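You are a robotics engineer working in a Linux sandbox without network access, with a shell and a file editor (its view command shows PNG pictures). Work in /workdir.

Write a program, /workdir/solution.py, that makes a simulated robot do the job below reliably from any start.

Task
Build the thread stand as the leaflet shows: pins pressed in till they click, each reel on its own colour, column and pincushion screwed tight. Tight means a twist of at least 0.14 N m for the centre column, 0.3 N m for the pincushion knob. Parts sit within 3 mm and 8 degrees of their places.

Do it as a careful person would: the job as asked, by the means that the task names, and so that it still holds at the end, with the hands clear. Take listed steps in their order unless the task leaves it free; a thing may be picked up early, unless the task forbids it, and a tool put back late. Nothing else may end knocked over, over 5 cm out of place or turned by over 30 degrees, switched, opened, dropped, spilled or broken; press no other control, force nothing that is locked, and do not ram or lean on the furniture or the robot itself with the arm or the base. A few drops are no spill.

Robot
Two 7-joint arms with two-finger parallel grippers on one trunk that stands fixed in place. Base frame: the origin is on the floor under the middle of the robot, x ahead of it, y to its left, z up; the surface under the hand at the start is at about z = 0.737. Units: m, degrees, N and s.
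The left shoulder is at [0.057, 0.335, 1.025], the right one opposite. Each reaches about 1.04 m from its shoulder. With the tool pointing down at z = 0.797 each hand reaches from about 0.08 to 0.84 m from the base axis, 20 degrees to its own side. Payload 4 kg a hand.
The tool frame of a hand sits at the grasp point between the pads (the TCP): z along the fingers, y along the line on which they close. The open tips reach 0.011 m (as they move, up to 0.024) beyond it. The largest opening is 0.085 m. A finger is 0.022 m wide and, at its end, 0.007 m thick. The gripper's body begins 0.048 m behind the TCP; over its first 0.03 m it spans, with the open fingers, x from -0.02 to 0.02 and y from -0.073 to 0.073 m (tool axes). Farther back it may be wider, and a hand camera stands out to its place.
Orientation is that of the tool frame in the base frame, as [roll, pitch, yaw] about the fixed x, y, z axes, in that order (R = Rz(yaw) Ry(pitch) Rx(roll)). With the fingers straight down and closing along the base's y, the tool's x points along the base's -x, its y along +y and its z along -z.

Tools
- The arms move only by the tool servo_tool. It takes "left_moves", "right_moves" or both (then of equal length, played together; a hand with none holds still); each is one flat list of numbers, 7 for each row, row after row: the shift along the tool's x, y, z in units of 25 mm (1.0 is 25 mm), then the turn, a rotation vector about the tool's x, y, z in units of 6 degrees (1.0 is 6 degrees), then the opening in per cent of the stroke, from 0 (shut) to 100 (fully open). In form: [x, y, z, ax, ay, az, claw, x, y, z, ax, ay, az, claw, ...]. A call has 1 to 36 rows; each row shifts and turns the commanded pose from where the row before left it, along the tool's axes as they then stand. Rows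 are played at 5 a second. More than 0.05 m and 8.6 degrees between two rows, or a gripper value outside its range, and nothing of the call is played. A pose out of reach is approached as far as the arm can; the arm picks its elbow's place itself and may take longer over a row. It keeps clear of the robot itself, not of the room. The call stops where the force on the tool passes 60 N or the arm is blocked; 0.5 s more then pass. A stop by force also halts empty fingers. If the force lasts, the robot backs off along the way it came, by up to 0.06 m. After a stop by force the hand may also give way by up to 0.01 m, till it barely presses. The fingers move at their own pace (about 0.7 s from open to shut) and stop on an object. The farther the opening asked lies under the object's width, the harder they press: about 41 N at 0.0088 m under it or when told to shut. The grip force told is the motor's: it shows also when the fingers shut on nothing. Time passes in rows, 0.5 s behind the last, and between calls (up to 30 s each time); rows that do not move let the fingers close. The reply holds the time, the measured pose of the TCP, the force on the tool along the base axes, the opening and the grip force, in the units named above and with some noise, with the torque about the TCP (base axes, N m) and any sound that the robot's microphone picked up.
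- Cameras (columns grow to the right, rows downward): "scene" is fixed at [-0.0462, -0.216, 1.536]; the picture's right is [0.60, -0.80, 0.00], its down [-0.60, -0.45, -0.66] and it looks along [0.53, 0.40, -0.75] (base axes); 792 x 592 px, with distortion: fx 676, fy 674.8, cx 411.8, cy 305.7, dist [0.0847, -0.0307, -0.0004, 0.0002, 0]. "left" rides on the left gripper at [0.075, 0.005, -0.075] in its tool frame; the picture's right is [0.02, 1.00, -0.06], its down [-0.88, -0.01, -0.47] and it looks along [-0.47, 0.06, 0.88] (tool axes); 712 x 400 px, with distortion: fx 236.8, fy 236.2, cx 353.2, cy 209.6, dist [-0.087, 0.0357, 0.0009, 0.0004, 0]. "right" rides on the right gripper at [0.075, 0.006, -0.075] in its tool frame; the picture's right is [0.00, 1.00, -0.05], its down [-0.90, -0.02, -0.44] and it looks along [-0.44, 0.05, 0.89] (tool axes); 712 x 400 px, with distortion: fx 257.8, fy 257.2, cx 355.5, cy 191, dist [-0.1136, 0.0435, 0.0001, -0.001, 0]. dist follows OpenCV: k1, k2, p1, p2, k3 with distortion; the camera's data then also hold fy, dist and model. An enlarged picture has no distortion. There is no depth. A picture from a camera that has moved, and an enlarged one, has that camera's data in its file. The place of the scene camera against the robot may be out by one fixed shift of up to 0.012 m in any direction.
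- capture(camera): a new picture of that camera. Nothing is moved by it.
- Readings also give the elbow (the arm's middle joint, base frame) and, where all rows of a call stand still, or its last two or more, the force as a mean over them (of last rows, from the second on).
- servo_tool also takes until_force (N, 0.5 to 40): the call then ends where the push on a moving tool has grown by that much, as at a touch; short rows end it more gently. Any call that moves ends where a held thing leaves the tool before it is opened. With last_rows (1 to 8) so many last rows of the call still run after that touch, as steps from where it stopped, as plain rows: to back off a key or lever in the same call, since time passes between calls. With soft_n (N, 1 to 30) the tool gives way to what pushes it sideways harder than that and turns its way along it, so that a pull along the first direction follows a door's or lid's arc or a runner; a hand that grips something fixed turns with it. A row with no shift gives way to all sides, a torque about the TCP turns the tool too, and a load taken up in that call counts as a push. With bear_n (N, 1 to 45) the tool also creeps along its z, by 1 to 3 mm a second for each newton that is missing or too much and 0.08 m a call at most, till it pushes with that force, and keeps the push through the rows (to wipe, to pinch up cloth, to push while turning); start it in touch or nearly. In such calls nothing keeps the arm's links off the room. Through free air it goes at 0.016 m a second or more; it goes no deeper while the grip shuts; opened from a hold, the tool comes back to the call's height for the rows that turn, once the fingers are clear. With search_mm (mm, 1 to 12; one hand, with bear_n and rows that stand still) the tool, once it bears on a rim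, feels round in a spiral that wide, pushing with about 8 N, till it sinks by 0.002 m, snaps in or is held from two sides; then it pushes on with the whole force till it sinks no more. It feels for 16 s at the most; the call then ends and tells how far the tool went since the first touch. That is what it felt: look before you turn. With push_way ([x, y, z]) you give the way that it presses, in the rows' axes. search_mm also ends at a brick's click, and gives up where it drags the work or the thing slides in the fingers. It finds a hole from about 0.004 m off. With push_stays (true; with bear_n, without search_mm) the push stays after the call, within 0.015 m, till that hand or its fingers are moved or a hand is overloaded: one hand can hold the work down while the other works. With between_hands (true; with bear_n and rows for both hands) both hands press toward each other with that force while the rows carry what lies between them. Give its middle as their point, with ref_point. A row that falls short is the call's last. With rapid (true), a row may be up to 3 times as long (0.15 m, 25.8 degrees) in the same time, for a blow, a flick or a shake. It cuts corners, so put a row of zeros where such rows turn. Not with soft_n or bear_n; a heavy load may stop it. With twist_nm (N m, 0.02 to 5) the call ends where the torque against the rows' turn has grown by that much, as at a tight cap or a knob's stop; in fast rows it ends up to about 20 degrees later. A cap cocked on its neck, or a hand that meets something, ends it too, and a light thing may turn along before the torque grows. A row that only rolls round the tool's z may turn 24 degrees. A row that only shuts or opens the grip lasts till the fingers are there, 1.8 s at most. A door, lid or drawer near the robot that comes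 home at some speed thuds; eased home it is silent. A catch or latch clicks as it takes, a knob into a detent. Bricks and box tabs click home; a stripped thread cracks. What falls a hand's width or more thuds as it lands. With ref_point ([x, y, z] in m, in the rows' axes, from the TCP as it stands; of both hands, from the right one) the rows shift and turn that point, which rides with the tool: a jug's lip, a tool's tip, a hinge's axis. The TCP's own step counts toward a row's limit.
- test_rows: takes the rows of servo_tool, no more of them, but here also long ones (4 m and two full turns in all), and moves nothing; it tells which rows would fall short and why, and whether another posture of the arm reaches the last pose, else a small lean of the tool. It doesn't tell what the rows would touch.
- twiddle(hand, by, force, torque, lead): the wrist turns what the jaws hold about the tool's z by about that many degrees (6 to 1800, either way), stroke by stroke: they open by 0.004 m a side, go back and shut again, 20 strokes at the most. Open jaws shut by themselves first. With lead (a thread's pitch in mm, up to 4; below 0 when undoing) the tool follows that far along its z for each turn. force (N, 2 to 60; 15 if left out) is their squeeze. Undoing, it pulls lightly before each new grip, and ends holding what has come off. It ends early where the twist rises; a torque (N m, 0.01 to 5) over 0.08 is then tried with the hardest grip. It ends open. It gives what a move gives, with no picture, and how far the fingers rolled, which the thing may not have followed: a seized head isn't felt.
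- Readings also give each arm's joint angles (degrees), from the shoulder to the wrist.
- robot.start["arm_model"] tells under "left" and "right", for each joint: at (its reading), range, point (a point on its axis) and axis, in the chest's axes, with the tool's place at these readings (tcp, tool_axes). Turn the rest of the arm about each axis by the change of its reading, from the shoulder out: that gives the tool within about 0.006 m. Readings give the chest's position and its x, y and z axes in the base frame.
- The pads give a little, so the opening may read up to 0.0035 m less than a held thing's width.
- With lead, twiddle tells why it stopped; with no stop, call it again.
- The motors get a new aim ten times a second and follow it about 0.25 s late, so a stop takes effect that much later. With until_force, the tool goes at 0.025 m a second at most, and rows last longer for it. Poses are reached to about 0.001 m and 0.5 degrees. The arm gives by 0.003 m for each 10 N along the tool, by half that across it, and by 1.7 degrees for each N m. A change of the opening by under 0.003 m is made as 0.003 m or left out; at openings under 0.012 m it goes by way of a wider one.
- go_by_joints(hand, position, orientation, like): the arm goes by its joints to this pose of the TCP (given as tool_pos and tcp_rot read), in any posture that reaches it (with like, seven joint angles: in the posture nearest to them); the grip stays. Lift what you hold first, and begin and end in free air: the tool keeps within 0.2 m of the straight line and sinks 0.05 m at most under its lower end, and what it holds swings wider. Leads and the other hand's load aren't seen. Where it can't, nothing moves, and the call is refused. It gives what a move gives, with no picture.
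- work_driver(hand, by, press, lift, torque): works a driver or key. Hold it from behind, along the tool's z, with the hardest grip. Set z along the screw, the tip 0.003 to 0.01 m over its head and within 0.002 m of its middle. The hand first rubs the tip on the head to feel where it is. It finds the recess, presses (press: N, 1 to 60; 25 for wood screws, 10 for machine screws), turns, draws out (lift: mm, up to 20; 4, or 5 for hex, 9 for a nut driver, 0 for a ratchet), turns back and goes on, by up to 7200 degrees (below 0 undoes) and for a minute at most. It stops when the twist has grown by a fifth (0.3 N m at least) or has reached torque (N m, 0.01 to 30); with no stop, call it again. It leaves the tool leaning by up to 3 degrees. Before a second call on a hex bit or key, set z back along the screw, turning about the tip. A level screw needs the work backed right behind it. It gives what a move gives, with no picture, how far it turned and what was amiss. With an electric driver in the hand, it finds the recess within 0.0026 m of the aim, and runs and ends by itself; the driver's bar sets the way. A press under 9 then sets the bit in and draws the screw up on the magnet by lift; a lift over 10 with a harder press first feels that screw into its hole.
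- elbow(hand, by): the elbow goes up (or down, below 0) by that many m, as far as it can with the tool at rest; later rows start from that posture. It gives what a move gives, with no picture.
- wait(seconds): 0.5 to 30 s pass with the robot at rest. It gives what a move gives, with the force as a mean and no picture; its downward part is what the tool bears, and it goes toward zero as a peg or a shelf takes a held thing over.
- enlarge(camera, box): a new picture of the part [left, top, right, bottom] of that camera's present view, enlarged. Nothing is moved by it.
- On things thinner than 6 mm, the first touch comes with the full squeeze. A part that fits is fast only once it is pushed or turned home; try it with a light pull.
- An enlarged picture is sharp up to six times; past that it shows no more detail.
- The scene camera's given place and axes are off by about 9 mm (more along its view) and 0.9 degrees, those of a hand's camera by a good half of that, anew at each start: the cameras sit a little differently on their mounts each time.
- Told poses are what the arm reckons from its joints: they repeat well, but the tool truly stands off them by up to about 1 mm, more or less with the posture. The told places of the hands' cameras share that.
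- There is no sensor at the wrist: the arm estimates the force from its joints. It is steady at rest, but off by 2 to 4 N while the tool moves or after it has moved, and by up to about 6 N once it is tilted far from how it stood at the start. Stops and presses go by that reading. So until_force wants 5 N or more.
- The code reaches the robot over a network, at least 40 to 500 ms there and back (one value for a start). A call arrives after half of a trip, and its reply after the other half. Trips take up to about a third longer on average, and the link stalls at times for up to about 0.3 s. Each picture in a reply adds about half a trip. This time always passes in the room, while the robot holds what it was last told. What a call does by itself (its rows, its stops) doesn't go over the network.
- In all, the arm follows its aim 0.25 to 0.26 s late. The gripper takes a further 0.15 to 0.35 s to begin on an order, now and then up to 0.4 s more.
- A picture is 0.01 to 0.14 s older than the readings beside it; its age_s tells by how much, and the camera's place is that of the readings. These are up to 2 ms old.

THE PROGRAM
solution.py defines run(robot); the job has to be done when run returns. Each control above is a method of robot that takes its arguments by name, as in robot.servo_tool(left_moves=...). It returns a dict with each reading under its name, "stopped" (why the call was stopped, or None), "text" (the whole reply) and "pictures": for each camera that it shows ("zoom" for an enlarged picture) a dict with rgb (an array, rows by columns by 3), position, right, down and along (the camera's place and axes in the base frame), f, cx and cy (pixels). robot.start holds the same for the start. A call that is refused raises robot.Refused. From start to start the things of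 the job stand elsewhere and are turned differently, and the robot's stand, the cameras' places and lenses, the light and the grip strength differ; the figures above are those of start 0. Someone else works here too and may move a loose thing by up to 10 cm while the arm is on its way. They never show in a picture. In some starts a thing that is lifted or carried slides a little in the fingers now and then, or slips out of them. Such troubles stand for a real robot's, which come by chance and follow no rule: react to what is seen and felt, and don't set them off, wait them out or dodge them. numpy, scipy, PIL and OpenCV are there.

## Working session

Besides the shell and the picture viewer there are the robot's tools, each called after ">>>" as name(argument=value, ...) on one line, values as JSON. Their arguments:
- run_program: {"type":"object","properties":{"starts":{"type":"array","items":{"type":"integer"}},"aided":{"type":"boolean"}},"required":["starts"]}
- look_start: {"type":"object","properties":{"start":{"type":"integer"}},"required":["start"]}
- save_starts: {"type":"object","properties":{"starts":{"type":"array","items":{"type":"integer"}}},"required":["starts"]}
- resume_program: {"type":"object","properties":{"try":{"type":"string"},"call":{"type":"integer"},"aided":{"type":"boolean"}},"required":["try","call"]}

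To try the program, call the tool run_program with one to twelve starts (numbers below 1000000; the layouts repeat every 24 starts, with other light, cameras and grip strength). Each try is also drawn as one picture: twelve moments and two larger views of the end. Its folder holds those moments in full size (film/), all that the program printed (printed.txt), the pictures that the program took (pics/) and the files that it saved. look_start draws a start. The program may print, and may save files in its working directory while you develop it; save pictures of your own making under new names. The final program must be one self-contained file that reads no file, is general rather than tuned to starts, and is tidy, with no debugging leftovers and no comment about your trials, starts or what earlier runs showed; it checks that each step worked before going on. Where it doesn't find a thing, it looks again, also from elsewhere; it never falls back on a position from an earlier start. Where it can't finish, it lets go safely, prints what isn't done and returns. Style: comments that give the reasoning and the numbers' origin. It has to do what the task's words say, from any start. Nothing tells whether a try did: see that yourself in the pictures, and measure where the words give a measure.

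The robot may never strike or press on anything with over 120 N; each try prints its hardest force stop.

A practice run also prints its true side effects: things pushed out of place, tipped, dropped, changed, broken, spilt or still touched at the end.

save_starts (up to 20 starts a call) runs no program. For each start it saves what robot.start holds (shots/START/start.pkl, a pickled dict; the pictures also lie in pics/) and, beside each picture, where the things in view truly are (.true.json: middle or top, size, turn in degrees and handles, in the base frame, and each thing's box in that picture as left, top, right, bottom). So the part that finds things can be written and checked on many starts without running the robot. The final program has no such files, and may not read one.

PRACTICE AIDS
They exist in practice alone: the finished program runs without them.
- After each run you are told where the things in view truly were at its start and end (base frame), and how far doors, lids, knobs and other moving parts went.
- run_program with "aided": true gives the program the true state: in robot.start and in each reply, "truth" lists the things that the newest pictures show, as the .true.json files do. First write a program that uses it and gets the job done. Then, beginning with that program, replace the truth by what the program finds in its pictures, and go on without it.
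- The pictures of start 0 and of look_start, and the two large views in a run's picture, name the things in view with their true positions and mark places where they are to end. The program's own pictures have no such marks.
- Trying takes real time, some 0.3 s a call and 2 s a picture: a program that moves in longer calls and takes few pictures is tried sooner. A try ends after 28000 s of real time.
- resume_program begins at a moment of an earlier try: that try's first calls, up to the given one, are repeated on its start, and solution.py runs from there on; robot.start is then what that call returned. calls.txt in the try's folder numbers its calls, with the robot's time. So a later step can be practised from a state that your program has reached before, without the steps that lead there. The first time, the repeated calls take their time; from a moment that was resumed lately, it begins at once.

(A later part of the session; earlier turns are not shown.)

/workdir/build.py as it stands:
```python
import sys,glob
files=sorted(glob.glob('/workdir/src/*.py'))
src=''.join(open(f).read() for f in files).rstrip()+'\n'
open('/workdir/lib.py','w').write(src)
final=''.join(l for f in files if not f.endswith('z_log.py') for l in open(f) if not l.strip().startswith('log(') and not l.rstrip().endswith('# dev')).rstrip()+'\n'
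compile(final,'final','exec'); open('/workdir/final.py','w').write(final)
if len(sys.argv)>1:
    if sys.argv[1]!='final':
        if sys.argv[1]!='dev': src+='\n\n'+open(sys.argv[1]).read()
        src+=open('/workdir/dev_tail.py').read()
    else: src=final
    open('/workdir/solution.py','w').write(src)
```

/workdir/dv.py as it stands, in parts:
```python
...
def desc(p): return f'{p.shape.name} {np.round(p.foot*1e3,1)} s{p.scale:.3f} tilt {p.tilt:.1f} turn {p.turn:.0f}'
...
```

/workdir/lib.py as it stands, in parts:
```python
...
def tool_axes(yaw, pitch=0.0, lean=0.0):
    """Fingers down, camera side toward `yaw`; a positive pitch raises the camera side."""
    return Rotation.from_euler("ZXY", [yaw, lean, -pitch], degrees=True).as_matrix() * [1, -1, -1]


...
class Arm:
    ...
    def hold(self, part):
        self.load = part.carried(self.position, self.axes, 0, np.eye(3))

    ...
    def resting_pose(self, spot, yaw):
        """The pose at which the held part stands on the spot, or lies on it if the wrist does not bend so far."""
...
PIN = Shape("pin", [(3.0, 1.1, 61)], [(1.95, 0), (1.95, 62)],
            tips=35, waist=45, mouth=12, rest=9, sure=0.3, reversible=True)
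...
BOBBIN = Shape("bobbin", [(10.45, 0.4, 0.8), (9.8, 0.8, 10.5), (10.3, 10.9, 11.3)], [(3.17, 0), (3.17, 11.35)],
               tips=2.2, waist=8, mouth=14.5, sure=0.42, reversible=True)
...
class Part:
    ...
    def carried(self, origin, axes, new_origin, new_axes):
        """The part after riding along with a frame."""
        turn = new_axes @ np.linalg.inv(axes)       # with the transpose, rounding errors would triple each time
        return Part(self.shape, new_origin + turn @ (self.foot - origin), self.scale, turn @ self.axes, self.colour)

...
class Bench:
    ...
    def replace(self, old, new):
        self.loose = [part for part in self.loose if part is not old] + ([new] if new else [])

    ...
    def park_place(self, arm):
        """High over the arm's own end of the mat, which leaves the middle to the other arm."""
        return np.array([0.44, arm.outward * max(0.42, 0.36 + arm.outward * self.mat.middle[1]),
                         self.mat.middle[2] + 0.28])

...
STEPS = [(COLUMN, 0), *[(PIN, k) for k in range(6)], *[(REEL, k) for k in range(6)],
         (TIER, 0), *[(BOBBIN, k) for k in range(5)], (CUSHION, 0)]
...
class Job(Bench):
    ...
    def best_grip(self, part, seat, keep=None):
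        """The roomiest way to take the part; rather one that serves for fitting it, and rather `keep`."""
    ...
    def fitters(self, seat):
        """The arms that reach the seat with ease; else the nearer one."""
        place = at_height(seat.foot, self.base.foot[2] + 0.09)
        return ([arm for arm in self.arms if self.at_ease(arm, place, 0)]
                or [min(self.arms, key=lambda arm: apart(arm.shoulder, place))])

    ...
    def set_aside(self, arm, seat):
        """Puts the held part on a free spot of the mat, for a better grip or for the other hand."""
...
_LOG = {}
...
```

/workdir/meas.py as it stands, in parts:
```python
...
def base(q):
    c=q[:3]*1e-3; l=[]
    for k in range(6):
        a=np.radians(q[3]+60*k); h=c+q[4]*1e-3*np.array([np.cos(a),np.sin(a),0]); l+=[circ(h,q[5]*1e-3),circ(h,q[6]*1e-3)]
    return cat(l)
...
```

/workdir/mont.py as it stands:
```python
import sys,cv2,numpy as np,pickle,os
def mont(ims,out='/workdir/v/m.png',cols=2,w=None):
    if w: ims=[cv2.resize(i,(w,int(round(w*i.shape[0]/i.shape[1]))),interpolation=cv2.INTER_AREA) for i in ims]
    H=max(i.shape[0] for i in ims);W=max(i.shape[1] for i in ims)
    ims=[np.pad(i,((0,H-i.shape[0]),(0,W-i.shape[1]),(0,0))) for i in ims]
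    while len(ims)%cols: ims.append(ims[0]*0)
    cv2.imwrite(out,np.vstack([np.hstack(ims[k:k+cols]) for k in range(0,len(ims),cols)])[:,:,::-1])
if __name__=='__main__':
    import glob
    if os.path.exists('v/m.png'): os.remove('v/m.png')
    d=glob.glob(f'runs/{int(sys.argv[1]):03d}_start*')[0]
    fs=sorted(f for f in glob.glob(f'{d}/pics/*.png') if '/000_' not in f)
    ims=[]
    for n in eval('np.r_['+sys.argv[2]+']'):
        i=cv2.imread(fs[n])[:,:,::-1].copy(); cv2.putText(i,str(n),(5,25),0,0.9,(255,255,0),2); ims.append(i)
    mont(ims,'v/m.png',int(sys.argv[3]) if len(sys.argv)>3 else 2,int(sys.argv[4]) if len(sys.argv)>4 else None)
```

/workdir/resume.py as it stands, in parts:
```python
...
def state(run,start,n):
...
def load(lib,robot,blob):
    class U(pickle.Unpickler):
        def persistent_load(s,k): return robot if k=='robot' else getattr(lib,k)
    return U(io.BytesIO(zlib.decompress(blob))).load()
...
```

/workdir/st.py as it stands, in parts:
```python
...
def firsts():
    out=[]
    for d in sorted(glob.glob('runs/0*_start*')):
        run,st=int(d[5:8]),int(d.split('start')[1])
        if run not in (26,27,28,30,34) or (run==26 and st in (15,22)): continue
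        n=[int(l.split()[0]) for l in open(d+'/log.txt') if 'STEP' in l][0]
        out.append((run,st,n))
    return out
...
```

```bash
cd /workdir && sed -n 1,300p src/h_job.py
```

```text
# ---------------------------------------------------------------- the assembly

# `upright` is the hand's pitch at which the part, so gripped, stands upright.
Grip = namedtuple("Grip", "part width position yaw pitch upright arm cost", defaults=(None, 0))
PLAY = 0.005        # between the open pads and the part, each side
LEAD = 0.00125      # both studs have an M8 thread
TIGHT = {COLUMN: 0.14, CUSHION: 0.3}    # N m, as the task asks

# The leaflet's order: each step is a shape and the number of its seat.
STEPS = [(COLUMN, 0), *[(PIN, k) for k in range(6)], *[(REEL, k) for k in range(6)],
         (TIER, 0), *[(BOBBIN, k) for k in range(5)], (CUSHION, 0)]


def room(obstacles, position, yaw, pitch, gap):
    """How far the hand stays from the obstacles at that pose."""
    close = obstacles[np.linalg.norm(obstacles - position, axis=1) < (0.4 if pitch else 0.2)]
    return box_distance((close - position) @ tool_axes(yaw, pitch), [*finger_boxes(gap), *BODY_BOXES])


def slanted_position(part, yaw, pitch, lowest):
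    """The TCP for slanted pads that bear on the part's waist, their low corner at height `lowest`."""
    waist = part.place(part.shape.waist * UP)
    rise, slant, side = waist[2] - lowest, np.radians(abs(pitch)), -np.sign(pitch)
    # The level line through the waist crosses the 22 mm wide pad between these two marks.
    ends = rise * np.tan(slant), max(-rise / np.tan(slant), rise * np.tan(slant) - 0.022 / np.cos(slant))
    corner = at_height(waist - side * heading(yaw) * np.mean(ends), lowest)
    return corner - tool_axes(yaw, pitch) @ [side * 0.011, 0, tip_reach(part.width)]


def ways_to_grip(part):
    """Yields each way of taking the part."""
    tips, width = part.place(part.shape.tips * UP), part.width
    if part.tilt < 10:
        for yaw in range(0, 360, 10):
            for off in (0, -6, 6):      # mm off the pads' middle, for a part that stands against something
                position = tips + tip_reach(width) * part.axis + off * MM * heading(yaw)
                yield Grip(part, width, position, yaw, 0, 0, cost=abs(off))
            for pitch in (-15, 15):     # for places too near the shoulder or too far from it
                yield Grip(part, width, slanted_position(part, yaw, pitch, tips[2]), yaw, pitch, pitch)
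        return
    floor = part.skin[:, 2].min() + min(1.5 * MM, part.radius / 6)
    for end, side in itertools.product([part, part.reversed()][:1 + part.shape.reversible], (-1, 1)):
        yaw, aligned = bearing(-side * end.axis), side * end.tilt
        if end.tilt < 50:
            yield Grip(end, width, end.place(end.shape.tips * UP) + tip_reach(width) * end.axis, yaw, aligned, 0)
        lowest = max(floor, end.place(end.shape.waist * UP)[2] - np.clip(end.shape.waist - end.shape.tips, 0, 0.008))
        yaws = range(0, 360, 30) if end.tilt > 170 else [yaw]
        for yaw, pitch in itertools.product(yaws, (-35, -25, -12, 12, 30, 50, 60)):
            if bends_to(pitch - aligned, 90):       # it can be laid on its side at least
                position = slanted_position(end, yaw, pitch, floor if abs(end.tilt - 90) < 10 else lowest)
                yield Grip(end, width, position, yaw, pitch, pitch - aligned)
    if abs(part.tilt - 90) < 15 and part.height < WIDEST - 2 * PLAY:
        for side in (-90, 90):      # by its ends, for a part that has rolled against something
            position = at_height(part.middle, floor + tip_reach(part.height))
            yield Grip(part, part.height, position, bearing(part.axis) + side, 0, 180)


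def is_on(part, seat):
    """Whether the part is in the seat's hole or on its pin, if only part way."""
    return apart(part.foot, seat.foot) < 0.005 and part.foot[2] < seat.foot[2] + seat.shape.mouth + MM


class Job(Bench):
    """The leaflet's steps."""

    # ---- taking a part

    def best_grip(self, part, seat, keep=None):
        """The roomiest way to take the part; rather one that serves for fitting it, and rather `keep`."""
        obstacles = [self.obstacles(but=part), self.mat.surroundings()]
        if part.skin[:, 2].min() < self.mat.middle[2] - 0.004 and not 10 <= part.tilt < 50:
            ground = self.mat.ground(0.004).reshape(-1, 3)
            obstacles.append(ground[abs(self.mat.outside(ground)) < Mat.MARGIN] - MM * UP)
        obstacles = np.vstack(obstacles)
        fitters, grips = self.fitters(seat), []
        for grip in ways_to_grip(part):
            pose = position, yaw, pitch = grip.position, grip.yaw, grip.pitch
            arms = [arm for arm in self.arms if self.can_go(arm, *pose)]
            free = room(obstacles, *pose, grip.width + 2 * PLAY) if arms else 0
            for arm in arms if free > -MM else []:
                # All drawbacks are weighed as so many mm of room.
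                regrips = int(grip.upright != 0 or arm not in fitters) + 2 * (not bends_to(grip.upright))
                swing = abs(arm.unwound(yaw, position) - arm.unwound(seat_bearing(seat, self.base, arm), seat.foot))
                cost = (grip.cost - min(free, 0.012) / MM + 7 * regrips + swing / 200 + abs(pitch) / 20
                        + 6 * (PITCHES[0] < grip.upright < -20) + 2 * apart(position, arm.shoulder))
                if keep and arm is keep.arm and abs(wrap(yaw - keep.yaw)) < 8:
                    cost -= 2
                grips.append(grip._replace(arm=arm, cost=cost))
        return min(grips, key=lambda grip: grip.cost, default=None)

    def at_ease(self, arm, place, margin):
        """Whether the arm can work straight down at that place and so far round it."""
        return all(self.can_go(arm, place + shift, bearing(place - arm.shoulder), 0) for shift in margin * spokes(4))

    def fitters(self, seat):
        """The arms that reach the seat with ease; else the nearer one."""
        place = at_height(seat.foot, self.base.foot[2] + 0.09)
        return ([arm for arm in self.arms if self.at_ease(arm, place, 0)]
                or [min(self.arms, key=lambda arm: apart(arm.shoulder, place))])

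    def inspect(self, part, grip):
        """Measures the part from three places over it. It may have been moved since it was last seen."""
        arm, axes, views = grip.arm, tool_axes(grip.yaw), []
        self.make_way(arm)
        obstacles = self.obstacles()
        for back, aside, up in ((0.06, 0.03, 0.06), (0.03, -0.04, 0.05), (0, 0, 0.03)):
            position = grip.position + axes @ [-back, aside, -up]
            while room(obstacles, position, grip.yaw, grip.pitch, 0.06) < 0.017:
                position += 0.005 * UP
            self.travel(arm, position, grip.yaw, grip.pitch, 0.06)
            views.append(arm.look(part.middle, 0.018 + max(part.radius, 0.3 * part.height)))
        others = self.near(part)
        found, merit = settle(nudge(part, views, square(0.012), others), views, 0.0025, (3, 3, 3, 5, 5, 5, 0.3), others)
        if np.radians(found.tilt) * max(found.height, 2 * found.radius) < 1.3 * MM:     # no more than the fit's error
            found = fit(found.moved(turn=np.cross(found.axis, UP)), views, MM, (1, 1, 1, 0, 0, 1, 0), others)
        log("inspect", found, merit, found.foot - part.foot, [score(found, [v], others) for v in views])
        if merit < 1.4 * part.sure:
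            self.doubted.append(part)
        if min(merit, 1.4 * score(found, views[-1:], others)) < part.sure:
            raise Failure(f"the {part.name} is not where it was")
        self.replace(part, found)
        return found

    def take(self, seat):
        """Picks up a part for the seat, so that it can be fitted. Returns the arm that has it."""
        for _ in range(6):
            parts = [part for part in self.loose if part.shape is seat.shape and part.colour == seat.colour]
            parts = [part for part in parts if is_on(part, seat)] or parts
            if not parts:
                raise Failure(f"no {seat.name} is to be seen")
            choices = [(part, grip) for part in parts if (grip := self.best_grip(part, seat))]
            if choices:     # one that has fallen on the base is in the way, so it comes first
                part, grip = min(choices, key=lambda choice: (
                    apart(choice[0].middle, self.base.foot) > self.base.radius, choice[1].cost))
                part = self.inspect(part, grip)
            else:
                self.doubted += parts
            if not choices or not (grip := self.best_grip(part, seat, keep=grip)):
                raise Failure(f"no hand can get at the {seat.name}")
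            arm = grip.arm
            self.grasp(part, grip)
            if is_on(part, seat):       # it may be fast already, and would lift the whole stand
                return arm
            arm.move(arm.aim + 0.03 * UP, stride=0.008)
            if grip.upright != 0 or arm not in self.fitters(seat):
                self.set_aside(arm, seat)
            elif self.measure_load(arm) and part.shape is not PIN:      # a pin would hardly stay standing
                arm.go(arm.aim + (part.skin[:, 2].min() - arm.held.skin[:, 2].min()) * UP, stride=0.002, until_force=6)
                self.loose.append(part)
                self.let_go(arm)
            else:
                return arm
        raise Failure(f"the {seat.name} could not be gripped well")

    def grasp(self, part, grip):
        arm, opening = grip.arm, grip.width + 2 * PLAY
        log("pick", arm.side, grip.cost, grip.yaw, grip.pitch, grip.upright)
        self.make_way(arm)
        self.travel(arm, at_height(grip.position, part.skin[:, 2].max() + 0.045), grip.yaw, grip.pitch, opening)
        arm.open_to(opening)
        if not arm.go(grip.position + 0.004 * UP, stride=0.005, until_force=8):
            raise Failure(f"the fingers met something on their way to the {part.name}")
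        arm.go(grip.position, stride=0.002, until_force=7)
        arm.open_to(0)
        log("  gap", arm.gap - grip.width, (arm.position - grip.position), arm.stopped[:20])
        if not -3.5 * MM < arm.gap - grip.width < 2 * MM:
            arm.open_to(max(arm.gap + 2 * PLAY, opening))
            raise Failure(f"the fingers did not get the {part.name}")
        arm.hold(grip.part)
        if not arm.holds_by_ends:       # the pads centre the part between them and turn it parallel to themselves
            waist = arm.load.place(part.shape.waist * UP)
            squared = Rotation.align_vectors([arm.load.axis * [1, 0, 1]], [arm.load.axis])[0].as_matrix()
            arm.load = arm.load.carried(waist, np.eye(3), waist * [1, 0, 1], squared)
        arm.gripped = arm.load
        self.replace(part, None)

    def measure_load(self, arm):
        """Measures how the part sits in the fingers. True if it has slid or swung between the pads."""
        held = arm.gripped.carried(0, np.eye(3), arm.position, arm.axes)
        views = [arm.look(held.middle - 0.005 * UP, 0.018 + max(held.radius, 0.3 * held.height))]
        kept, kept_score = settle(held, views, 0.0015, (1, 1, 0, 0.1, 0.1, 2, 0), frame=arm.axes)
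        # It may slide down till the pads hold only its top. Of poses that look alike, that is the likeliest.
        aside, down = np.mgrid[-4:5, -2:int(min(held.height, 0.035) / MM)].reshape(2, -1, 1) * MM
        shifts = aside * np.cross(arm.axes[:, 1], UP) - down * UP
        waist, fits = held.place(held.shape.waist * UP), []
        for angle in np.radians(np.arange(-27, 28, 3)):
            swung = held.carried(waist, np.eye(3), waist, Rotation.from_rotvec(angle * arm.axes[:, 1]).as_matrix())
            merits = support(swung, views, shifts, min(MM, held.radius / 6)) - (12 * abs(aside) + 2 * abs(down))[:, 0]
            swung = swung.moved(shifts[merits.argmax()])
            fits.append((*settle(swung, views, 0.0015, (0.1, 1, 2, 0.1, 0.5, 2, 0), frame=arm.axes), abs(angle)))
        slid, slid_score, _ = max(fits, key=lambda hit: hit[1] - 0.3 * hit[2])
        # One picture tells depth and tilt poorly, so they stay as gripped unless the part has clearly moved.
        moved = kept_score < slid_score - 0.13 or abs((kept.foot - held.foot) @ arm.axes[:, 0]) > 1.3 * MM
        log("  load" + " SLID" * int(moved), (kept.foot - held.foot) @ arm.axes, [kept_score, slid_score], (slid.foot - held.foot) @ arm.axes, np.degrees(np.cross(held.axis, slid.axis) @ arm.axes[:, 1]))
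        if max(kept_score, slid_score) < 0.2 and held.shape is not PIN:     # a pin hardly shows against its rack
            raise Failure(f"the {held.name} sits askew in the fingers")
        arm.hold(slid if moved and slid_score > kept_score else kept)
        return moved

    def set_aside(self, arm, seat):
        """Puts the held part on a free spot of the mat, for a better grip or for the other hand."""
        part, now = arm.held, arm.attitude()[0]
        reach = part.radius if arm.can_stand_load else max(part.radius, part.height / 2)
        obstacles = np.vstack([self.obstacles(), self.mat.surroundings()])
        spots = self.mat.ground(0.02).reshape(-1, 3)
        spots = spots[self.mat.outside(spots) < -min(0.025 + reach, 0.06)]
        takers, over, choices = self.fitters(seat), (part.shape.tips + tip_reach(0)) * UP, []
        for spot, clear in zip(spots, KDTree(obstacles[:, :2]).query(spots[:, :2])[0] - reach):
            if clear > 0.008:
                # All drawbacks are weighed as so many metres of carrying.
                strain = sum(not any(self.at_ease(taker, spot + over, margin) for taker in takers)
                             for margin in (0.005, 0.02))
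                cost = apart(spot, part.foot) - 6 * min(clear, 0.05) + strain
                choices += [(cost + abs(arm.unwound(yaw, spot) - now) / 2000, spot, yaw) for yaw in range(0, 360, 30)]
        for _, spot, yaw in sorted(choices, key=lambda choice: choice[0]):
            pose = position, yaw, pitch = arm.resting_pose(spot, yaw)
            if self.can_go(arm, *pose) and room(obstacles, *pose, arm.gap + 0.02) > 0.012:
                next_grip = self.best_grip(arm.load.carried(0, np.eye(3), position, tool_axes(yaw, pitch)), seat)
                if next_grip and bends_to(next_grip.upright):
                    return self.put_down(arm, spot, yaw)
        raise Failure(f"there is no room to put the {part.name} down")

    def put_down(self, arm, spot, yaw):
        position, yaw, pitch = arm.resting_pose(spot, yaw)
        log("aside", position, yaw, pitch)
        self.travel(arm, position + 0.03 * UP, yaw, pitch)
        with suppress(Failure):     # however it sits in the fingers, the touch stops it
            self.measure_load(arm)
        position, yaw, pitch = arm.resting_pose(spot, yaw)
        if arm.go(position + 0.012 * UP, yaw, pitch, stride=0.005, until_force=8):
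            arm.go(position, stride=0.002, until_force=6)
        self.loose.append(arm.held.moved((spot[2] - arm.held.skin[:, 2].min()) * UP))
        self.let_go(arm)

    def let_go(self, arm):
        """Opens a little, as there may be little room, and rises clear of the part."""
        part, arm.load = arm.held, None
        arm.open_to(max(part.width, arm.gap, 0.007) + 0.007)     # below 12 mm the jaws go by way of a wider opening
        arm.move(at_height(arm.aim, part.skin[:, 2].max() + 0.05), stride=0.015)

    # ---- fitting it

    def seat(self, shape, k):
        """The k-th part of that shape as it is to sit in the finished stand."""
        if shape is BOBBIN:
            tier = self.fitted(TIER)
            return Part(shape, tier.place(np.r_[PEGS[k], 8] * MM), self.base.scale)
        height = {COLUMN: 24, PIN: 24 - 12, REEL: 24, TIER: 24 + 85, CUSHION: 24 + 85 + 28}[shape]
        foot = self.base.place(np.r_[HOLES[k] if shape in (PIN, REEL) else (0, 0), height] * MM)
        return Part(shape, foot, self.base.scale, self.base.axes, COLOURS[k] if shape is REEL else None)

    def sight_stand(self, arm, shape, *newcomer):
        """Measures, from where the hand is now, the base or the tier that bears the seats of that shape."""
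        bearer = self.fitted(TIER) if shape in (BOBBIN, CUSHION) else self.base
        views = [arm.look(bearer.middle, bearer.radius)]
        self.remeasure(bearer, views, *newcomer)
        return views

    def seat_yaw(self, arm, seat):
        """The yaw with the most room at the seat. The tier must also have a peg in line with the red ring."""
        now, period = arm.attitude()[0], seat.shape.period
        yaws = now + seat.turn - arm.held.turn + np.arange(0, 360, period) if period else np.arange(0, 360, 5)
        obstacles = np.vstack([self.obstacles(), self.mat.surroundings()])
        obstacles = obstacles[(obstacles[:, 2] > seat.foot[2] + 0.003)
                              & (np.linalg.norm((obstacles - seat.foot)[:, :2], axis=1) > 0.006)]

        def cost(yaw):
            pose = arm.carry_pose(seat.foot, yaw)
            return (100 * (not self.can_go(arm, *pose)) - min(room(obstacles, *pose, seat.width + 0.008), 0.01) / MM
                    + abs(wrap(yaw - seat_bearing(seat, self.base, arm))) / 30)

        return min(yaws, key=cost)

    def touch_off(self, arm, spot, yaw):
        """A picture puts the held part's foot on a line of sight; a touch at the spot tells where on that line."""
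        arm.go(*arm.carry_pose(spot + 0.02 * UP, yaw), until_force=8)
        if arm.go(*arm.carry_pose(spot - 0.04 * UP, yaw), stride=0.002, until_force=6):
            raise Failure(f"the {arm.load.name} touches nothing")
        part = arm.held
        sight = part.foot - arm.position - arm.axes @ arm.mount
        foot = part.foot + sight * (spot[2] - part.foot[2]) / sight[2]
        pads = arm.position + arm.axes @ arm.gripped.place(part.shape.waist * UP)
        swing = np.cross(part.axis, unit(pads - foot)) if part.shape is PIN else np.zeros(3)
        log("  touch", foot - part.foot, np.degrees(np.linalg.norm(swing)))
        arm.hold(part.moved(foot - part.foot, swing))
        arm.move(arm.aim + 0.02 * UP)

    def offer(self, arm, shape, k):
        """Brings the held part close over its seat. Returns the seat as measured."""
        seat, arm.heard = self.seat(shape, k), ""
        yaw, mouth = self.seat_yaw(arm, seat), shape.mouth * seat.scale * UP
        # From a little behind and above, the camera sees the seat past the held part.
        self.travel(arm, *arm.carry_pose(seat.foot + mouth + 0.03 * UP - 0.8 * seat.radius * heading(yaw), yaw))
        moved = self.measure_load(arm)
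        views = self.sight_stand(arm, shape, arm.held)
        seat = self.seat(shape, k)
        if shape is TIER:
            yaw += wrap(seat.turn - arm.held.turn, TIER.period)
        if shape in (TIER, CUSHION):    # the stud's top is far over the base, so it is measured itself
            column = self.fitted(COLUMN)
```

```bash
cd /workdir && sed -n 301,545p src/h_job.py; cat src/z_log.py dev_tail.py
```

```text
            guess = column.moved(at_height(self.fitted(TIER).foot - column.foot, 0)) if shape is CUSHION else column
            found = fit(guess, views, 0.0015, (1, 1, 0, 0, 0, 0, 0), [*self.near(column), arm.held])
            log("  stud", found.foot - guess.foot)
            seat = seat.moved(at_height(found.foot - seat.foot, 0))
        # The pincushion sinks as little as 1.3 mm as it finds its stud; only a touch tells the height so well.
        if shape is CUSHION or (shape is PIN and moved):
            self.touch_off(arm, seat.foot + mouth + 0.008 * heading(yaw + 90), yaw)
        # The arm ignores steps under 1 mm, so its landing error is worked off on the way down.
        for over in (0.014, 0.008, 0.004):
            if not arm.go(*arm.carry_pose(seat.foot + mouth + over * UP, yaw), stride=0.005, until_force=9):
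                raise Failure(f"the {seat.name} met something over its seat")
        return seat

    def put_on(self, arm, shape, k):
        """Lowers the held part into its hole or over its pin, as far as it goes freely. Returns the seat."""
        for _ in range(3):
            seat = self.seat(shape, k)
            if is_on(arm.held, seat):
                seat = seat.moved(at_height(arm.held.foot - seat.foot, 0))
            else:
                seat = self.offer(arm, shape, k)
            yaw = arm.attitude()[0] + (wrap(seat.turn - arm.held.turn, shape.period) if shape.period else 0)
            arm.go(*arm.carry_pose(seat.foot + 0.5 * MM * UP, yaw), stride=0.002, until_force=6)
            log("  down", arm.held.foot - seat.foot, arm.stopped[:20], arm.heard)
            inside = seat.place(shape.rest * UP)[2]
            if arm.held.foot[2] > inside:
                # It bears on the rim, where a pin catches even if it is only 0.3 mm off.
                arm.play([(arm.aim, arm.aim_axes)] * 3, bear_n=10 if shape is PIN else 8, search_mm=3)
                arm.follow(1.0)
                log("  feel", arm.held.foot - seat.foot, arm.stopped[29:80], arm.heard)
            if arm.held.foot[2] <= inside or "snap" in arm.heard:
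                return seat
            lift = (seat.foot[2] + shape.mouth + 0.015 - arm.held.foot[2]) * UP
            if not arm.go(arm.aim + lift, stride=0.003, until_force=7):     # it has caught after all
                log("  caught")
                return seat
        raise Failure(f"the {seat.name} does not go on")

    def press_in(self, arm, seat):
        """Presses a pin down till it clicks: in the grip, and if it slides there, with the shut finger tips."""
        if "snap" not in arm.heard:
            arm.press(arm.position + seat.foot - arm.held.place(PIN.waist * UP), 34)
        self.let_go(arm)
        if "snap" in arm.heard:
            return
        home = seat.foot + (seat.height + tip_reach(0)) * UP
        arm.open_to(0)
        arm.move(home + PIN.mouth * UP, pitch=0)
        arm.go(home, stride=0.0015, until_force=5)
        for force in (42, 50, 56):      # a push fit may take 42 N; the arm stops at 60
            arm.press(home, force)
            if arm.position[2] < home[2] - 0.006 and "snap" not in arm.heard:
                raise Failure("a pin fell over")
            if arm.position[2] < home[2] + MM or "snap" in arm.heard:   # the catch holds it 3.5 mm higher
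                return arm.move(at_height(arm.aim, home[2] + 0.03))
        raise Failure("a pin did not click")

    def screw_on(self, arm, seat):
        """Runs the part down its thread and tightens it."""
        held, arm.load = arm.held, None
        start = held.foot + (held.shape.tips * held.scale + tip_reach(held.width)) * UP
        if np.linalg.norm(start - arm.position) > 0.003 or abs(arm.attitude()[1]) > 2:      # it has slid: grip anew
            arm.open_to(held.width + 4 * PLAY)
            arm.move(start, pitch=0, stride=0.005)
        depth, turns = held.foot[2] - seat.foot[2], 0.0
        pushes = itertools.cycle((9, 18, 2))    # a push keeps the base from turning, but uses up the pads' friction
        for _ in range(5 + int(depth / LEAD / 2)):
            reply = arm.call("twiddle", hand=arm.side, by=720, force=20, torque=0.3, lead=LEAD / MM)
            arm.follow(1.0)
            arm.opening = held.width + 2 * PLAY
            turns += abs(reply.get("fingers rolled", 720)) / 360
            log("  twiddle", arm.position - start, turns, reply["time"], arm.stopped, arm.heard)
            if arm.stopped and "twist" not in arm.stopped:
                break
            # If the twist has not risen long after it should have, the base may be turning along.
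            if (arm.stopped or turns > depth / LEAD + 2) and self.tighten(arm, TIGHT[seat.shape], next(pushes)):
                return arm.move(at_height(arm.aim, held.skin[:, 2].max() + 0.05), stride=0.015)
            arm.move(start - min(turns * LEAD, depth) * UP)     # the hand lags behind the lead
        raise Failure(f"the {seat.name} did not come tight")

    def tighten(self, arm, twist, push):
        """Turns on in small steps while it pushes down. True if that twist was passed."""
        opening = arm.opening
        arm.move(arm.aim, bearing(arm.aim - arm.shoulder))
        arm.open_to(0)
        slack, step = arm.torque[2], Rotation.from_euler("z", 1, degrees=True).as_matrix()
        seen = []   # dev
        for _ in range(18):     # the stop is stiff: a step adds up to 0.4 N m
            arm.play([(arm.aim, arm.aim_axes @ step)] * 3, bear_n=push, push_stays=True)
            seen.append(arm.torque[2] - slack)   # dev
            if arm.torque[2] - slack > twist + 0.25:
                break
        # The reading drifts by 0.15 N m as the arm moves; what lets off as the fingers open is good to 0.06.
        loaded = arm.torque[2]
        z = arm.position   # dev
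        arm.open_to(opening)
        arm.follow(1.0)
        log("  tighten", seen, loaded - arm.torque[2], arm.position - z, arm.heard)
        return loaded - arm.torque[2] > twist + 0.06

    def tier_error(self):
        """The turn that would bring a peg of the tier in line with the red ring."""
        return wrap(self.base.turn - self.fitted(TIER).turn, TIER.period)

    def square_tier(self, within):
        """Turns the tier, which is still loose on its stud, till a peg is in line with the red ring."""
        arm = self.fitters(self.base)[0]
        for _ in range(7):
            error = self.tier_error()
            log("  square", error)
            if abs(error) < within:
                return
            # Jaws that shut beside a peg or its bobbin draw it between them: 8 degrees are 5 mm.
            drawn = self.fitted(TIER).moved(turn=UP * np.radians(np.clip(error, -8, 8)))
            peg = max(drawn.place(np.c_[1.08 * PEGS, np.full(5, 12)] * MM), key=lambda at: apart(at, arm.shoulder))
            position = peg + tip_reach(0) * UP
            self.make_way(arm)
            self.travel(arm, position + 0.045 * UP, bearing(peg - drawn.foot), opening=0.038)
            if arm.go(position, stride=0.005, until_force=8):
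                arm.open_to(0)
                arm.open_to(0.03)
            arm.move(position + 0.045 * UP, stride=0.015)
            self.sight_stand(arm, BOBBIN)
        raise Failure("the tier does not stay in line with the red ring")

    def find_on_seat(self, seat, views):
        """The part as the views show it on its seat, home or part way; None if it is not there."""
        views, others = nearest_views(views, seat.middle), self.near(seat)
        heights = np.outer(np.arange(0, seat.shape.mouth, MM), UP)
        # It may lean by its play, but one view does not tell a lean from a height.
        tips = [np.zeros(3), *np.radians(3) * spokes(6 if len(views) > 1 else 0)]
        free = (0.3, 0.3, 2, *[2 * (len(views) > 1)] * 2, 3, 0)
        fits = [settle(nudge(seat.moved(turn=lean), views, heights, others), views, 0.002, free, others)
                for lean in tips]
        found, merit = max(fits, key=lambda hit: hit[1])
        log("  seated", found.foot - seat.foot, round(wrap(found.turn - seat.turn), 1), merit)
        return found if merit > 0.85 * seat.sure else None

    def attempt(self, shape, k):
        """Fetches a part, fits it and looks whether it sits in its place."""
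        if shape in (BOBBIN, CUSHION):
            self.square_tier(2.5 if shape is CUSHION else 5)    # each bobbin may nudge it by a degree
        arm = self.take(self.seat(shape, k))
        seat = self.put_on(arm, shape, k)
        if shape in TIGHT:
            self.screw_on(arm, seat)
            views = self.look_round(arm)
            self.find_base(views)       # it turns along on the mat as the thread comes home
        else:
            if shape is PIN:
                self.press_in(arm, seat)
            else:
                self.let_go(arm)
            views = self.sight_stand(arm, shape, seat)
        if not self.accept(self.seat(shape, k), views):
            raise Failure(f"the {seat.name} is not in its place")

    def accept(self, seat, views):
        """Counts the part as fitted if the views show it home."""
        found = self.find_on_seat(seat, views)
        # A pin is seen almost end on, which tells little of its height; its click vouches for that.
        if not found or (seat.shape is not PIN and found.foot[2] - seat.foot[2] > 0.003):
            return False
        self.built.append(seat.moved(turn=UP * np.radians(wrap(found.turn - seat.turn))))
        self.mishaps = 0
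        for arm in self.arms:
            arm.heard = ""
        return True

    def recover(self, shape, k):
        """After a mishap: gets the hands clear, puts down what is held and sees where everything is now."""
        for arm in self.arms:
            self.get_clear(arm, self.seat(shape, k))
            if arm.load:
                self.set_aside(arm, self.seat(shape, k))
        views = self.survey()
        self.find_base(views)
        seat = self.seat(shape, k)
        self.loose = [part for part in self.loose if not is_on(part, seat)]
        # What only has to sit there may be in its place already; all else is taken up again where it is.
        if shape in (REEL, TIER, BOBBIN) and self.accept(seat, views):
            self.find_loose(views)
        else:
            self.find_loose(views, shape, self.find_on_seat(seat, views))

    def get_clear(self, arm, seat):
        """Rises from wherever the hand was stopped. What is on its seat stays there."""
        if arm.load and is_on(arm.held, seat):
            arm.load = None
        if not arm.load:
            arm.open_to(max(arm.gap + 0.007, 0.014))
        arm.go(arm.aim + 0.04 * UP, stride=0.01)

    def build(self):
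        """Works through the steps, and gives up at the twentieth mishap in one of them."""
        work = self.attempt
        while len(self.built) < len(STEPS):
            try:
                if self.base:
                    log("STEP" if work == self.attempt else "RECOVER", STEPS[len(self.built)][0].name, STEPS[len(self.built)][1])
                    work(*STEPS[len(self.built)])
                else:
                    self.first_look()
                work = self.attempt
            except Failure:
                log("TROUBLE", __import__("sys").exc_info()[1])
                self.mishaps += 1
                if self.mishaps == 20:
                    raise
                work = self.recover
        if abs(self.tier_error()) > 8:      # the task's tolerance
            raise Failure("the tier turned out of line as the pincushion came tight")

    def withdraw(self):
        """Puts down whatever is still held, and takes the hands clear."""
        for arm in self.arms if self.base else []:
            with suppress(Failure):
                if arm.load:
                    self.get_clear(arm, self.seat(*STEPS[len(self.built)]))
                if arm.load:
                    self.set_aside(arm, self.base)
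            with suppress(Failure):
                self.park(arm)


def seat_bearing(seat, base, arm):
    """Where the camera side should point at a seat: away from the column, else along the arm."""
    return bearing(seat.foot - (base.foot if apart(seat.foot, base.foot) > 0.01 else arm.shoulder))


def run(robot):
    job = Job(robot)
    try:
        job.build()
    except Failure as failure:
        left = Counter(shape.name for shape, _ in STEPS[len(job.built):])
        listed = ", ".join(f"{count} x {name}" for name, count in left.items())
        print(f"Not finished: {failure}. Still to be fitted: {listed or 'nothing'}.")
    job.withdraw()




_LOG = {}


def log(*items):
    def show(x):
        if isinstance(x, Part):
            return f"{x.name} {show(x.foot)} s{x.scale:.3f} tilt{x.tilt:.1f}"
        if isinstance(x, np.ndarray) and x.shape == (3,) and abs(x).max() < 1.5:
            return "(" + " ".join(f"{v * 1e3:.1f}" for v in x) + ")"
            return "[" + " ".join(show(v) for v in x) + "]"
        return f"{x:.3g}" if isinstance(x, (float, np.floating)) else str(x)
    line = " ".join(show(x) for x in items)
    if "robot" in _LOG:
        line = f"{_LOG['robot'].n} " + line
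    print(line, file=_LOG.get("file"), flush=True)


# ======== development only ========
import pickle as _pk, time as _time, traceback as _tb


class _Rec:
    def __init__(s, robot):
        s._r = robot; s.start = robot.start; s.Refused = robot.Refused; s.n = 0
        s._f = open('rec.pkl', 'wb'); _pk.dump(('start', {}, robot.start), s._f)

    def __getattr__(s, name):
        def call(**k):
            try:
                r = getattr(s._r, name)(**k)
            except s.Refused as e:
                _pk.dump((name, k, str(e)), s._f); s._f.flush(); raise
            s.n += 1
            c = dict(r); c['pictures'] = {n: {a: b for a, b in p.items() if a != 'rgb'} for n, p in (r.get('pictures') or {}).items()}
            _pk.dump((name, k, c), s._f); s._f.flush()
            return r
        return call


_run = run


def run(robot):
    t = _time.time(); c = _time.process_time()
    try:
        _LOG.update(robot=_Rec(robot), file=open('log.txt', 'w'))
        _run(_LOG['robot'])
    except Exception:
        print(_tb.format_exc()[-900:])
    print('real %.0f cpu %.0f' % (_time.time() - t, _time.process_time() - c))
```

```bash
cd /workdir && cat resume.py && cat t16.py | head -50; cat t9.py; cat harvest.py
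```

```text
"""python3 resume.py RUN START CALL [exp.py]: solution.py = src + job state at that call + go(job)"""
import sys,gc,io,os,pickle,base64,zlib,types,subprocess,numpy as np
from replay import *
def state(run,start,n):
    d=folder(run,start); f=f'{d}/state{n}.bin'
    if not os.path.exists(f):
        m=types.ModuleType('old'); exec(compile(open(d+'/solution.py').read(),'old','exec'),m.__dict__)
        R=Replay(d); R.R=R.R[:n+1]; m._LOG['file']=io.StringIO()
        try: m._run(R)
        except (Diverged,Exception) as e:
            print('replay ended:',repr(e)); job=[o for o in gc.get_objects() if type(o) is m.Job][0]
        class P(pickle.Pickler):
            def persistent_id(s,o):
                if o is R: return 'robot'
                if type(o) is m.Shape: return [k for k,v in m.__dict__.items() if v is o][0]
                if isinstance(o,type) and o.__module__=='old': return o.__name__
        for a in job.arms: a.lens=dict(a.lens,rgb=a.lens['rgb']*0)
        b=io.BytesIO(); P(b,4).dump(job); open(f,'wb').write(zlib.compress(b.getvalue()))
    return open(f,'rb').read()
def load(lib,robot,blob):
    class U(pickle.Unpickler):
        def persistent_load(s,k): return robot if k=='robot' else getattr(lib,k)
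    return U(io.BytesIO(zlib.decompress(blob))).load()
if __name__=='__main__':
    blob=state(*map(int,sys.argv[1:4]))
    src=open(sys.argv[4]).read() if len(sys.argv)>4 else 'def go(job):\n    job.build()\n'
    src+=f'''

def run(robot):
    import pickle,io,zlib,base64
    class U(pickle.Unpickler):
        def persistent_load(s,k): return robot if k=='robot' else globals()[k]
    job=U(io.BytesIO(zlib.decompress(base64.b64decode({base64.b64encode(blob)!r})))).load()
    r=robot.wait(seconds=0.5)
    for a in job.arms: a.read(r); a.follow(1.0)
    go(job)
'''
    open('/tmp/exp.py','w').write(src); subprocess.run(['python3','build.py','/tmp/exp.py'])
"""stock taking offline on every survey of a run: python3 t16.py RUN START [max surveys] [skip]"""
from dv import *
from harvest import cases
import sys,io,itertools
run,st=map(int,sys.argv[1:3])
from harvest import harvest
H=harvest(run,st); groups=[]
for n,h in H.items():
    if h['chain'][0]!='survey': continue
    if groups and n-groups[-1][-1]<8 and len(groups[-1])<24: groups[-1].append(n)
    else: groups.append([n])
RR=records(folder(run,st)); ERR={RR[n][1]['camera']:h['err'] for n,h in H.items()}
R=Replay(folder(run,st)); J=Job(R); lib._LOG['file']=f=io.StringIO()
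for gi,G in enumerate(groups[:int(sys.argv[3]) if len(sys.argv)>3 else 99]):
    G=cases(lib,run,st,G[0],G[-1]+1)
    for v in G: v.arm.mount_error=ERR[v.arm.side]; v.correct()
    t=time.time(); f.truncate(0); f.seek(0); v=G[-1]
    try:
        if gi==0:
            J.mat=Mat(G,0.747); J.find_base(G); J.mat=Mat(G,J.base.foot[2]); J.find_loose(G)
            covered=J.mat.covered
            for part in [J.base,*J.loose]:
                if part.shape is not PIN: covered=covered[np.linalg.norm((covered-part.middle)[:,:2],axis=1)>part.radius+0.01]
            J.fixtures=np.vstack([covered+h*UP for h in (RACK/3,RACK)])
        else:
            J.base,J.built,J.loose=v.base,v.built,v.loose; J.find_base(G); seat=J.seat(*STEPS[len(J.built)])
            on=J.find_on_seat(seat,G); J.find_loose(G,seat.shape,on)
    except Failure as e: print(e)
    L=f.getvalue().split('\n'); tr={}
    for l in L:
        if l.startswith('collect'): tr.setdefault(l.split('(')[0].split()[-1],[]).append(float(l.split()[-1]))
    print(st,v.n,'%.0fs'%(time.time()-t),' |'.join(l.split('[')[0].replace('base base','').replace('tilt0.0','') for l in L if not l.startswith('collect')),' '.join(f'{k[:4]}{len(x)}:{min(x):.2f}' for k,x in tr.items()),[desc(p) for p in J.loose if p.tilt>10],'MISSING'*any(map(J.missing,KIT)),flush=True)
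    for v in G: v.fields={}
from dv import *
from harvest import cases
import sys,io,re
for run,st in eval(sys.argv[1]):
  out={}
  for v in cases(lib,run,st):
    if v.chain[0]!='measure_load': continue
    if len(sys.argv)>2 and v.held.shape.name not in sys.argv[2].split(): continue
    a=types.SimpleNamespace(gripped=v.held.carried(v.tcp,v.tool,0,np.eye(3)),position=v.tcp,axes=v.tool,look=lambda *a:v,hold=lambda p:out.update(p=p))
    lib._LOG['file']=f=io.StringIO()
    try: Job.measure_load(None,a)
    except Failure as e: print(e)
    l=f.getvalue().strip()
    if 'SLID' in l or v.held.shape is TIER: print(st,v.n,v.chain[1],v.held.shape.name,l,round(out['p'].turn,1))
    out.setdefault(v.held.shape.name,[]).append(float(re.search(r'\[(\S+)',l)[1]))
  print(st,{k:(min(x),max(x)) for k,x in out.items() if k!='p'})
"""harvest(run,start): for each enlarge call: caller, job's parts at that time (plain data)"""
import sys,gc,io,os,pickle,types,numpy as np
from replay import *
def harvest(run,start):
    d=folder(run,start); f=d+'/harvest.pkl'
    if not os.path.exists(f):
        m=types.ModuleType('old'); exec(compile(open(d+'/solution.py').read(),'old','exec'),m.__dict__)
        R=Replay(d); m._LOG['file']=io.StringIO(); out={}; look=m.Arm.look
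        names={v:k for k,v in m.__dict__.items() if type(v) is m.Shape}
        P=lambda p: p and (names[p.shape],p.foot,p.scale,p.axes,p.colour)
        def spy(arm,*a):
            fr=sys._getframe(1); chain=[]; job=None
            while fr:
                chain.append(fr.f_code.co_name)
                job=job or next((o for o in fr.f_locals.values() if type(o) is m.Job),None)
                fr=fr.f_back
            v=look(arm,*a)
            out[R.n]=dict(chain=chain[:3],held=P(arm.held) if arm.load else None,base=P(job.base),built=[P(p) for p in job.built],loose=[P(p) for p in job.loose],err=arm.mount_error)
            return v
        m.Arm.look=spy
        try: m._run(R)
        except (Diverged,Exception) as e: print('ended',repr(e))
        pickle.dump(out,open(f,'wb'))
    return pickle.load(open(f,'rb'))
def cases(lib,run,start,lo=0,hi=10**9):
    H=harvest(run,start); arms,V=Replay(folder(run,start)).views(lib,lo,hi)
    P=lambda t: t and lib.Part(getattr(lib,t[0]),t[1],t[2],lib.Rotation.from_matrix(t[3]).as_matrix(),t[4])
    for v in V:
        if v.n not in H: continue
        h=H[v.n]; v.arm.mount_error=h['err']; v.correct(); v.chain=h['chain']; v.held=P(h['held']); v.base=P(h['base']); v.built=list(map(P,h['built'])); v.loose=list(map(P,h['loose']))
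    return [v for v in V if v.n in H]
if __name__=='__main__':
    for s in sys.argv[2:]: harvest(sys.argv[1],s)
```

```bash
cd /workdir && python3 build.py && cat > t30.py <<'E'
import lib,resume,st,io,time,numpy as np,sys
from lib import *
lib._LOG['file']=io.StringIO()
F=st.firsts()
for run,start,n in F[int(sys.argv[1])::2]:
    J=resume.load(lib,None,resume.state(run,start,n)); J.mishaps=0
    out=[]; t=time.time()
    J.put_down=lambda arm,spot,yaw:(spot,yaw)
    for shape,k in STEPS:
        seat=J.seat(shape,k)
        parts=[p for p in J.loose if p.shape is shape and p.colour==seat.colour]
        ch=[(p,g) for p in parts if (g:=J.best_grip(p,seat))]
        if not ch: out.append(f'NOGRIP {seat.name}'); J.built.append(seat); continue
        part,grip=min(ch,key=lambda c:c[1].cost)
        hops=0
        while (grip.upright!=0 or grip.arm not in J.fitters(seat)) and hops<4:
            arm=grip.arm; arm.aim=arm.position=grip.position; arm.aim_axes=arm.axes=tool_axes(grip.yaw,grip.pitch); arm.gap=grip.width; arm.joints=arm.joints*0
            arm.hold(grip.part); J.replace(part,None); hops+=1
            try: spot,yaw=J.set_aside(arm,seat)
            except Failure as e: out.append(f'FAIL {e}'); arm.load=None; break
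            pos,yaw,pitch=arm.resting_pose(spot,yaw)
            part=arm.load.carried(0,np.eye(3),pos,tool_axes(yaw,pitch)); arm.load=None; J.loose.append(part)
            grip=J.best_grip(part,seat)
        if hops: out.append(f'{shape.name[:4]}x{hops}')
        J.replace(part,None); J.built.append(seat)
    print(start,'%.0fs'%(time.time()-t),' '.join(out),flush=True)
E
export OMP_NUM_THREADS=1; (timeout 570 python3 t30.py 0 > /tmp/a.txt 2>&1 &  timeout 570 python3 t30.py 1 > /tmp/b.txt 2>&1; wait); cat /tmp/a.txt /tmp/b.txt
```

```text
11 21s reelx1 reelx1
1 19s reelx1 reelx1 bobbx1 bobbx1
2 23s tierx1 bobbx1
0 20s tierx1
12 20s 
4 21s reelx1
7 20s bobbx1
10 19s reelx1
17 18s 
19 20s reelx1
21 20s reelx1 reelx1
4 19s reelx1
1011 21s bobbx1 bobbx1 pincx1
1016 19s pinx1 pinx1
1021 22s tierx1 bobbx1 pincx1
1028 19s 
5 20s NOGRIP pin tierx1 pincx1
15 20s tierx1 bobbx1 bobbx1 bobbx1
22 23s reelx1 tierx1 bobbx1 bobbx1 pincx1
10 19s reelx1
14 18s 
6 21s colux1 tierx1 bobbx1 bobbx1
9 21s bobbx1
16 17s pinx1 tierx1 bobbx1
18 18s reelx1 tierx1
20 19s 
23 21s 
6 19s colux1 tierx1 bobbx1 bobbx1
1013 21s tierx1 pincx1
1019 21s reelx1 reelx1
1023 22s tierx1 bobbx1 bobbx1 bobbx1
1030 21s reelx1 tierx1 bobbx1 bobbx1 pincx1
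```

```bash
cd /workdir && cat > t31.py <<'E'
import lib,resume,st,io,time,numpy as np,sys
from lib import *
from dv import desc
lib._LOG['file']=io.StringIO()
for run,start,n in st.firsts():
    if start!=5: continue
    J=resume.load(lib,None,resume.state(run,start,n)); J.mishaps=0
    print(run,J.base.foot,J.mat.middle,[J.park_place(a) for a in J.arms])
    seat=J.seat(PIN,0)
    for p in J.loose:
        g=J.best_grip(p,J.seat(p.shape,0) if p.shape is not BOBBIN else seat)
        print(desc(p),g and (g.arm.side,g.yaw,g.pitch,round(g.cost,1)))
E
python3 t31.py; grep -n "collect pin" runs/026_start5/log.txt | head
```

```text
26 [0.5692 0.1247 0.7523] [0.5388 0.1145 0.7523] [array([0.44  , 0.4745, 1.0323]), array([ 0.44  , -0.42  ,  1.0323])]
tier [ 540.9 -248.3  751.3] s0.958 tilt 0.4 turn 1 ('right', 40, 0, np.float64(-4.0))
pincushion [ 349.5 -192.2  750.6] s0.958 tilt 0.8 turn 0 ('right', 40, 0, np.float64(-4.3))
column [580.9 -85.2 751.1] s0.958 tilt 0.2 turn -0 ('left', 340, 0, np.float64(-4.7))
bobbin [534.1 -64.1 751.4] s0.958 tilt 3.1 turn -0 ('right', 160, 0, np.float64(-8.1))
bobbin [480.7   1.6 751. ] s0.958 tilt 2.9 turn -0 ('right', 170, 0, np.float64(-10.9))
bobbin [400.7   8.7 751.6] s0.958 tilt 3.9 turn -0 ('left', 170, 0, np.float64(-11.0))
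bobbin [ 340.  -112.3  751.4] s0.958 tilt 3.2 turn 0 ('right', 170, 0, np.float64(-11.3))
bobbin [360.9  97.8 751.8] s0.958 tilt 1.6 turn 0 ('left', 170, 0, np.float64(-11.2))
pin [549.2 727.  743.8] s0.958 tilt 1.1 turn 0 None
pin [700.5 281.6 752.2] s0.958 tilt 0.3 turn -0 ('left', 210, 0, np.float64(-10.5))
pin [678.2 344.6 752.2] s0.958 tilt 0.5 turn -0 ('left', 200, 0, np.float64(-10.6))
pin [678.2 265.3 752.4] s0.958 tilt 0.3 turn 0 ('left', 210, 0, np.float64(-10.6))
pin [709.7 457.7 752.3] s0.958 tilt 0.8 turn -0 ('left', 210, 0, np.float64(-10.5))
pin [707.8 376.6 752.4] s0.958 tilt 0.4 turn -0 ('left', 210, 0, np.float64(-10.5))
reel [619.3 478.2 753.4] s0.958 tilt 1.4 turn -0 ('left', 220, 0, np.float64(-10.6))
reel [457.  386.2 753.6] s0.958 tilt 1.7 turn 0 ('left', 210, 0, np.float64(-11.0))
reel [523.4 252.3 753.3] s0.958 tilt 1.0 turn 0 ('left', 190, 0, np.float64(-11.0))
reel [408.  242.1 753.6] s0.958 tilt 1.3 turn 0 ('left', 220, 0, np.float64(-11.0))
reel [574.9 421.8 753.2] s0.958 tilt 0.9 turn 0 ('left', 210, 0, np.float64(-10.8))
reel [386.7 202.7 753.4] s0.958 tilt 1.5 turn 0 ('left', 220, 0, np.float64(-11.1))
3:62 collect pincushion (349.5 -192.2 750.6) s0.958 tilt0.8 0.668
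4:62 collect pincushion (522.7 253.9 757.1) s0.958 tilt6.1 0.439
5:62 collect pincushion (574.7 423.4 756.7) s0.958 tilt7.8 0.42
6:62 collect pincushion (618.5 485.6 757.1) s0.958 tilt6.8 0.39
7:62 collect pincushion (454.7 389.1 754.1) s0.958 tilt6.2 0.295
8:62 collect pincushion (480.4 -0.2 754.4) s0.958 tilt6.4 0.258
9:62 collect pincushion (407.5 4.4 754.2) s0.958 tilt7.3 0.227
28:62 collect pin (549.2 727.0 743.8) s0.958 tilt1.1 0.608
29:62 collect pin (700.5 281.6 752.2) s0.958 tilt0.3 0.482
30:62 collect pin (678.2 344.6 752.2) s0.958 tilt0.5 0.478
```

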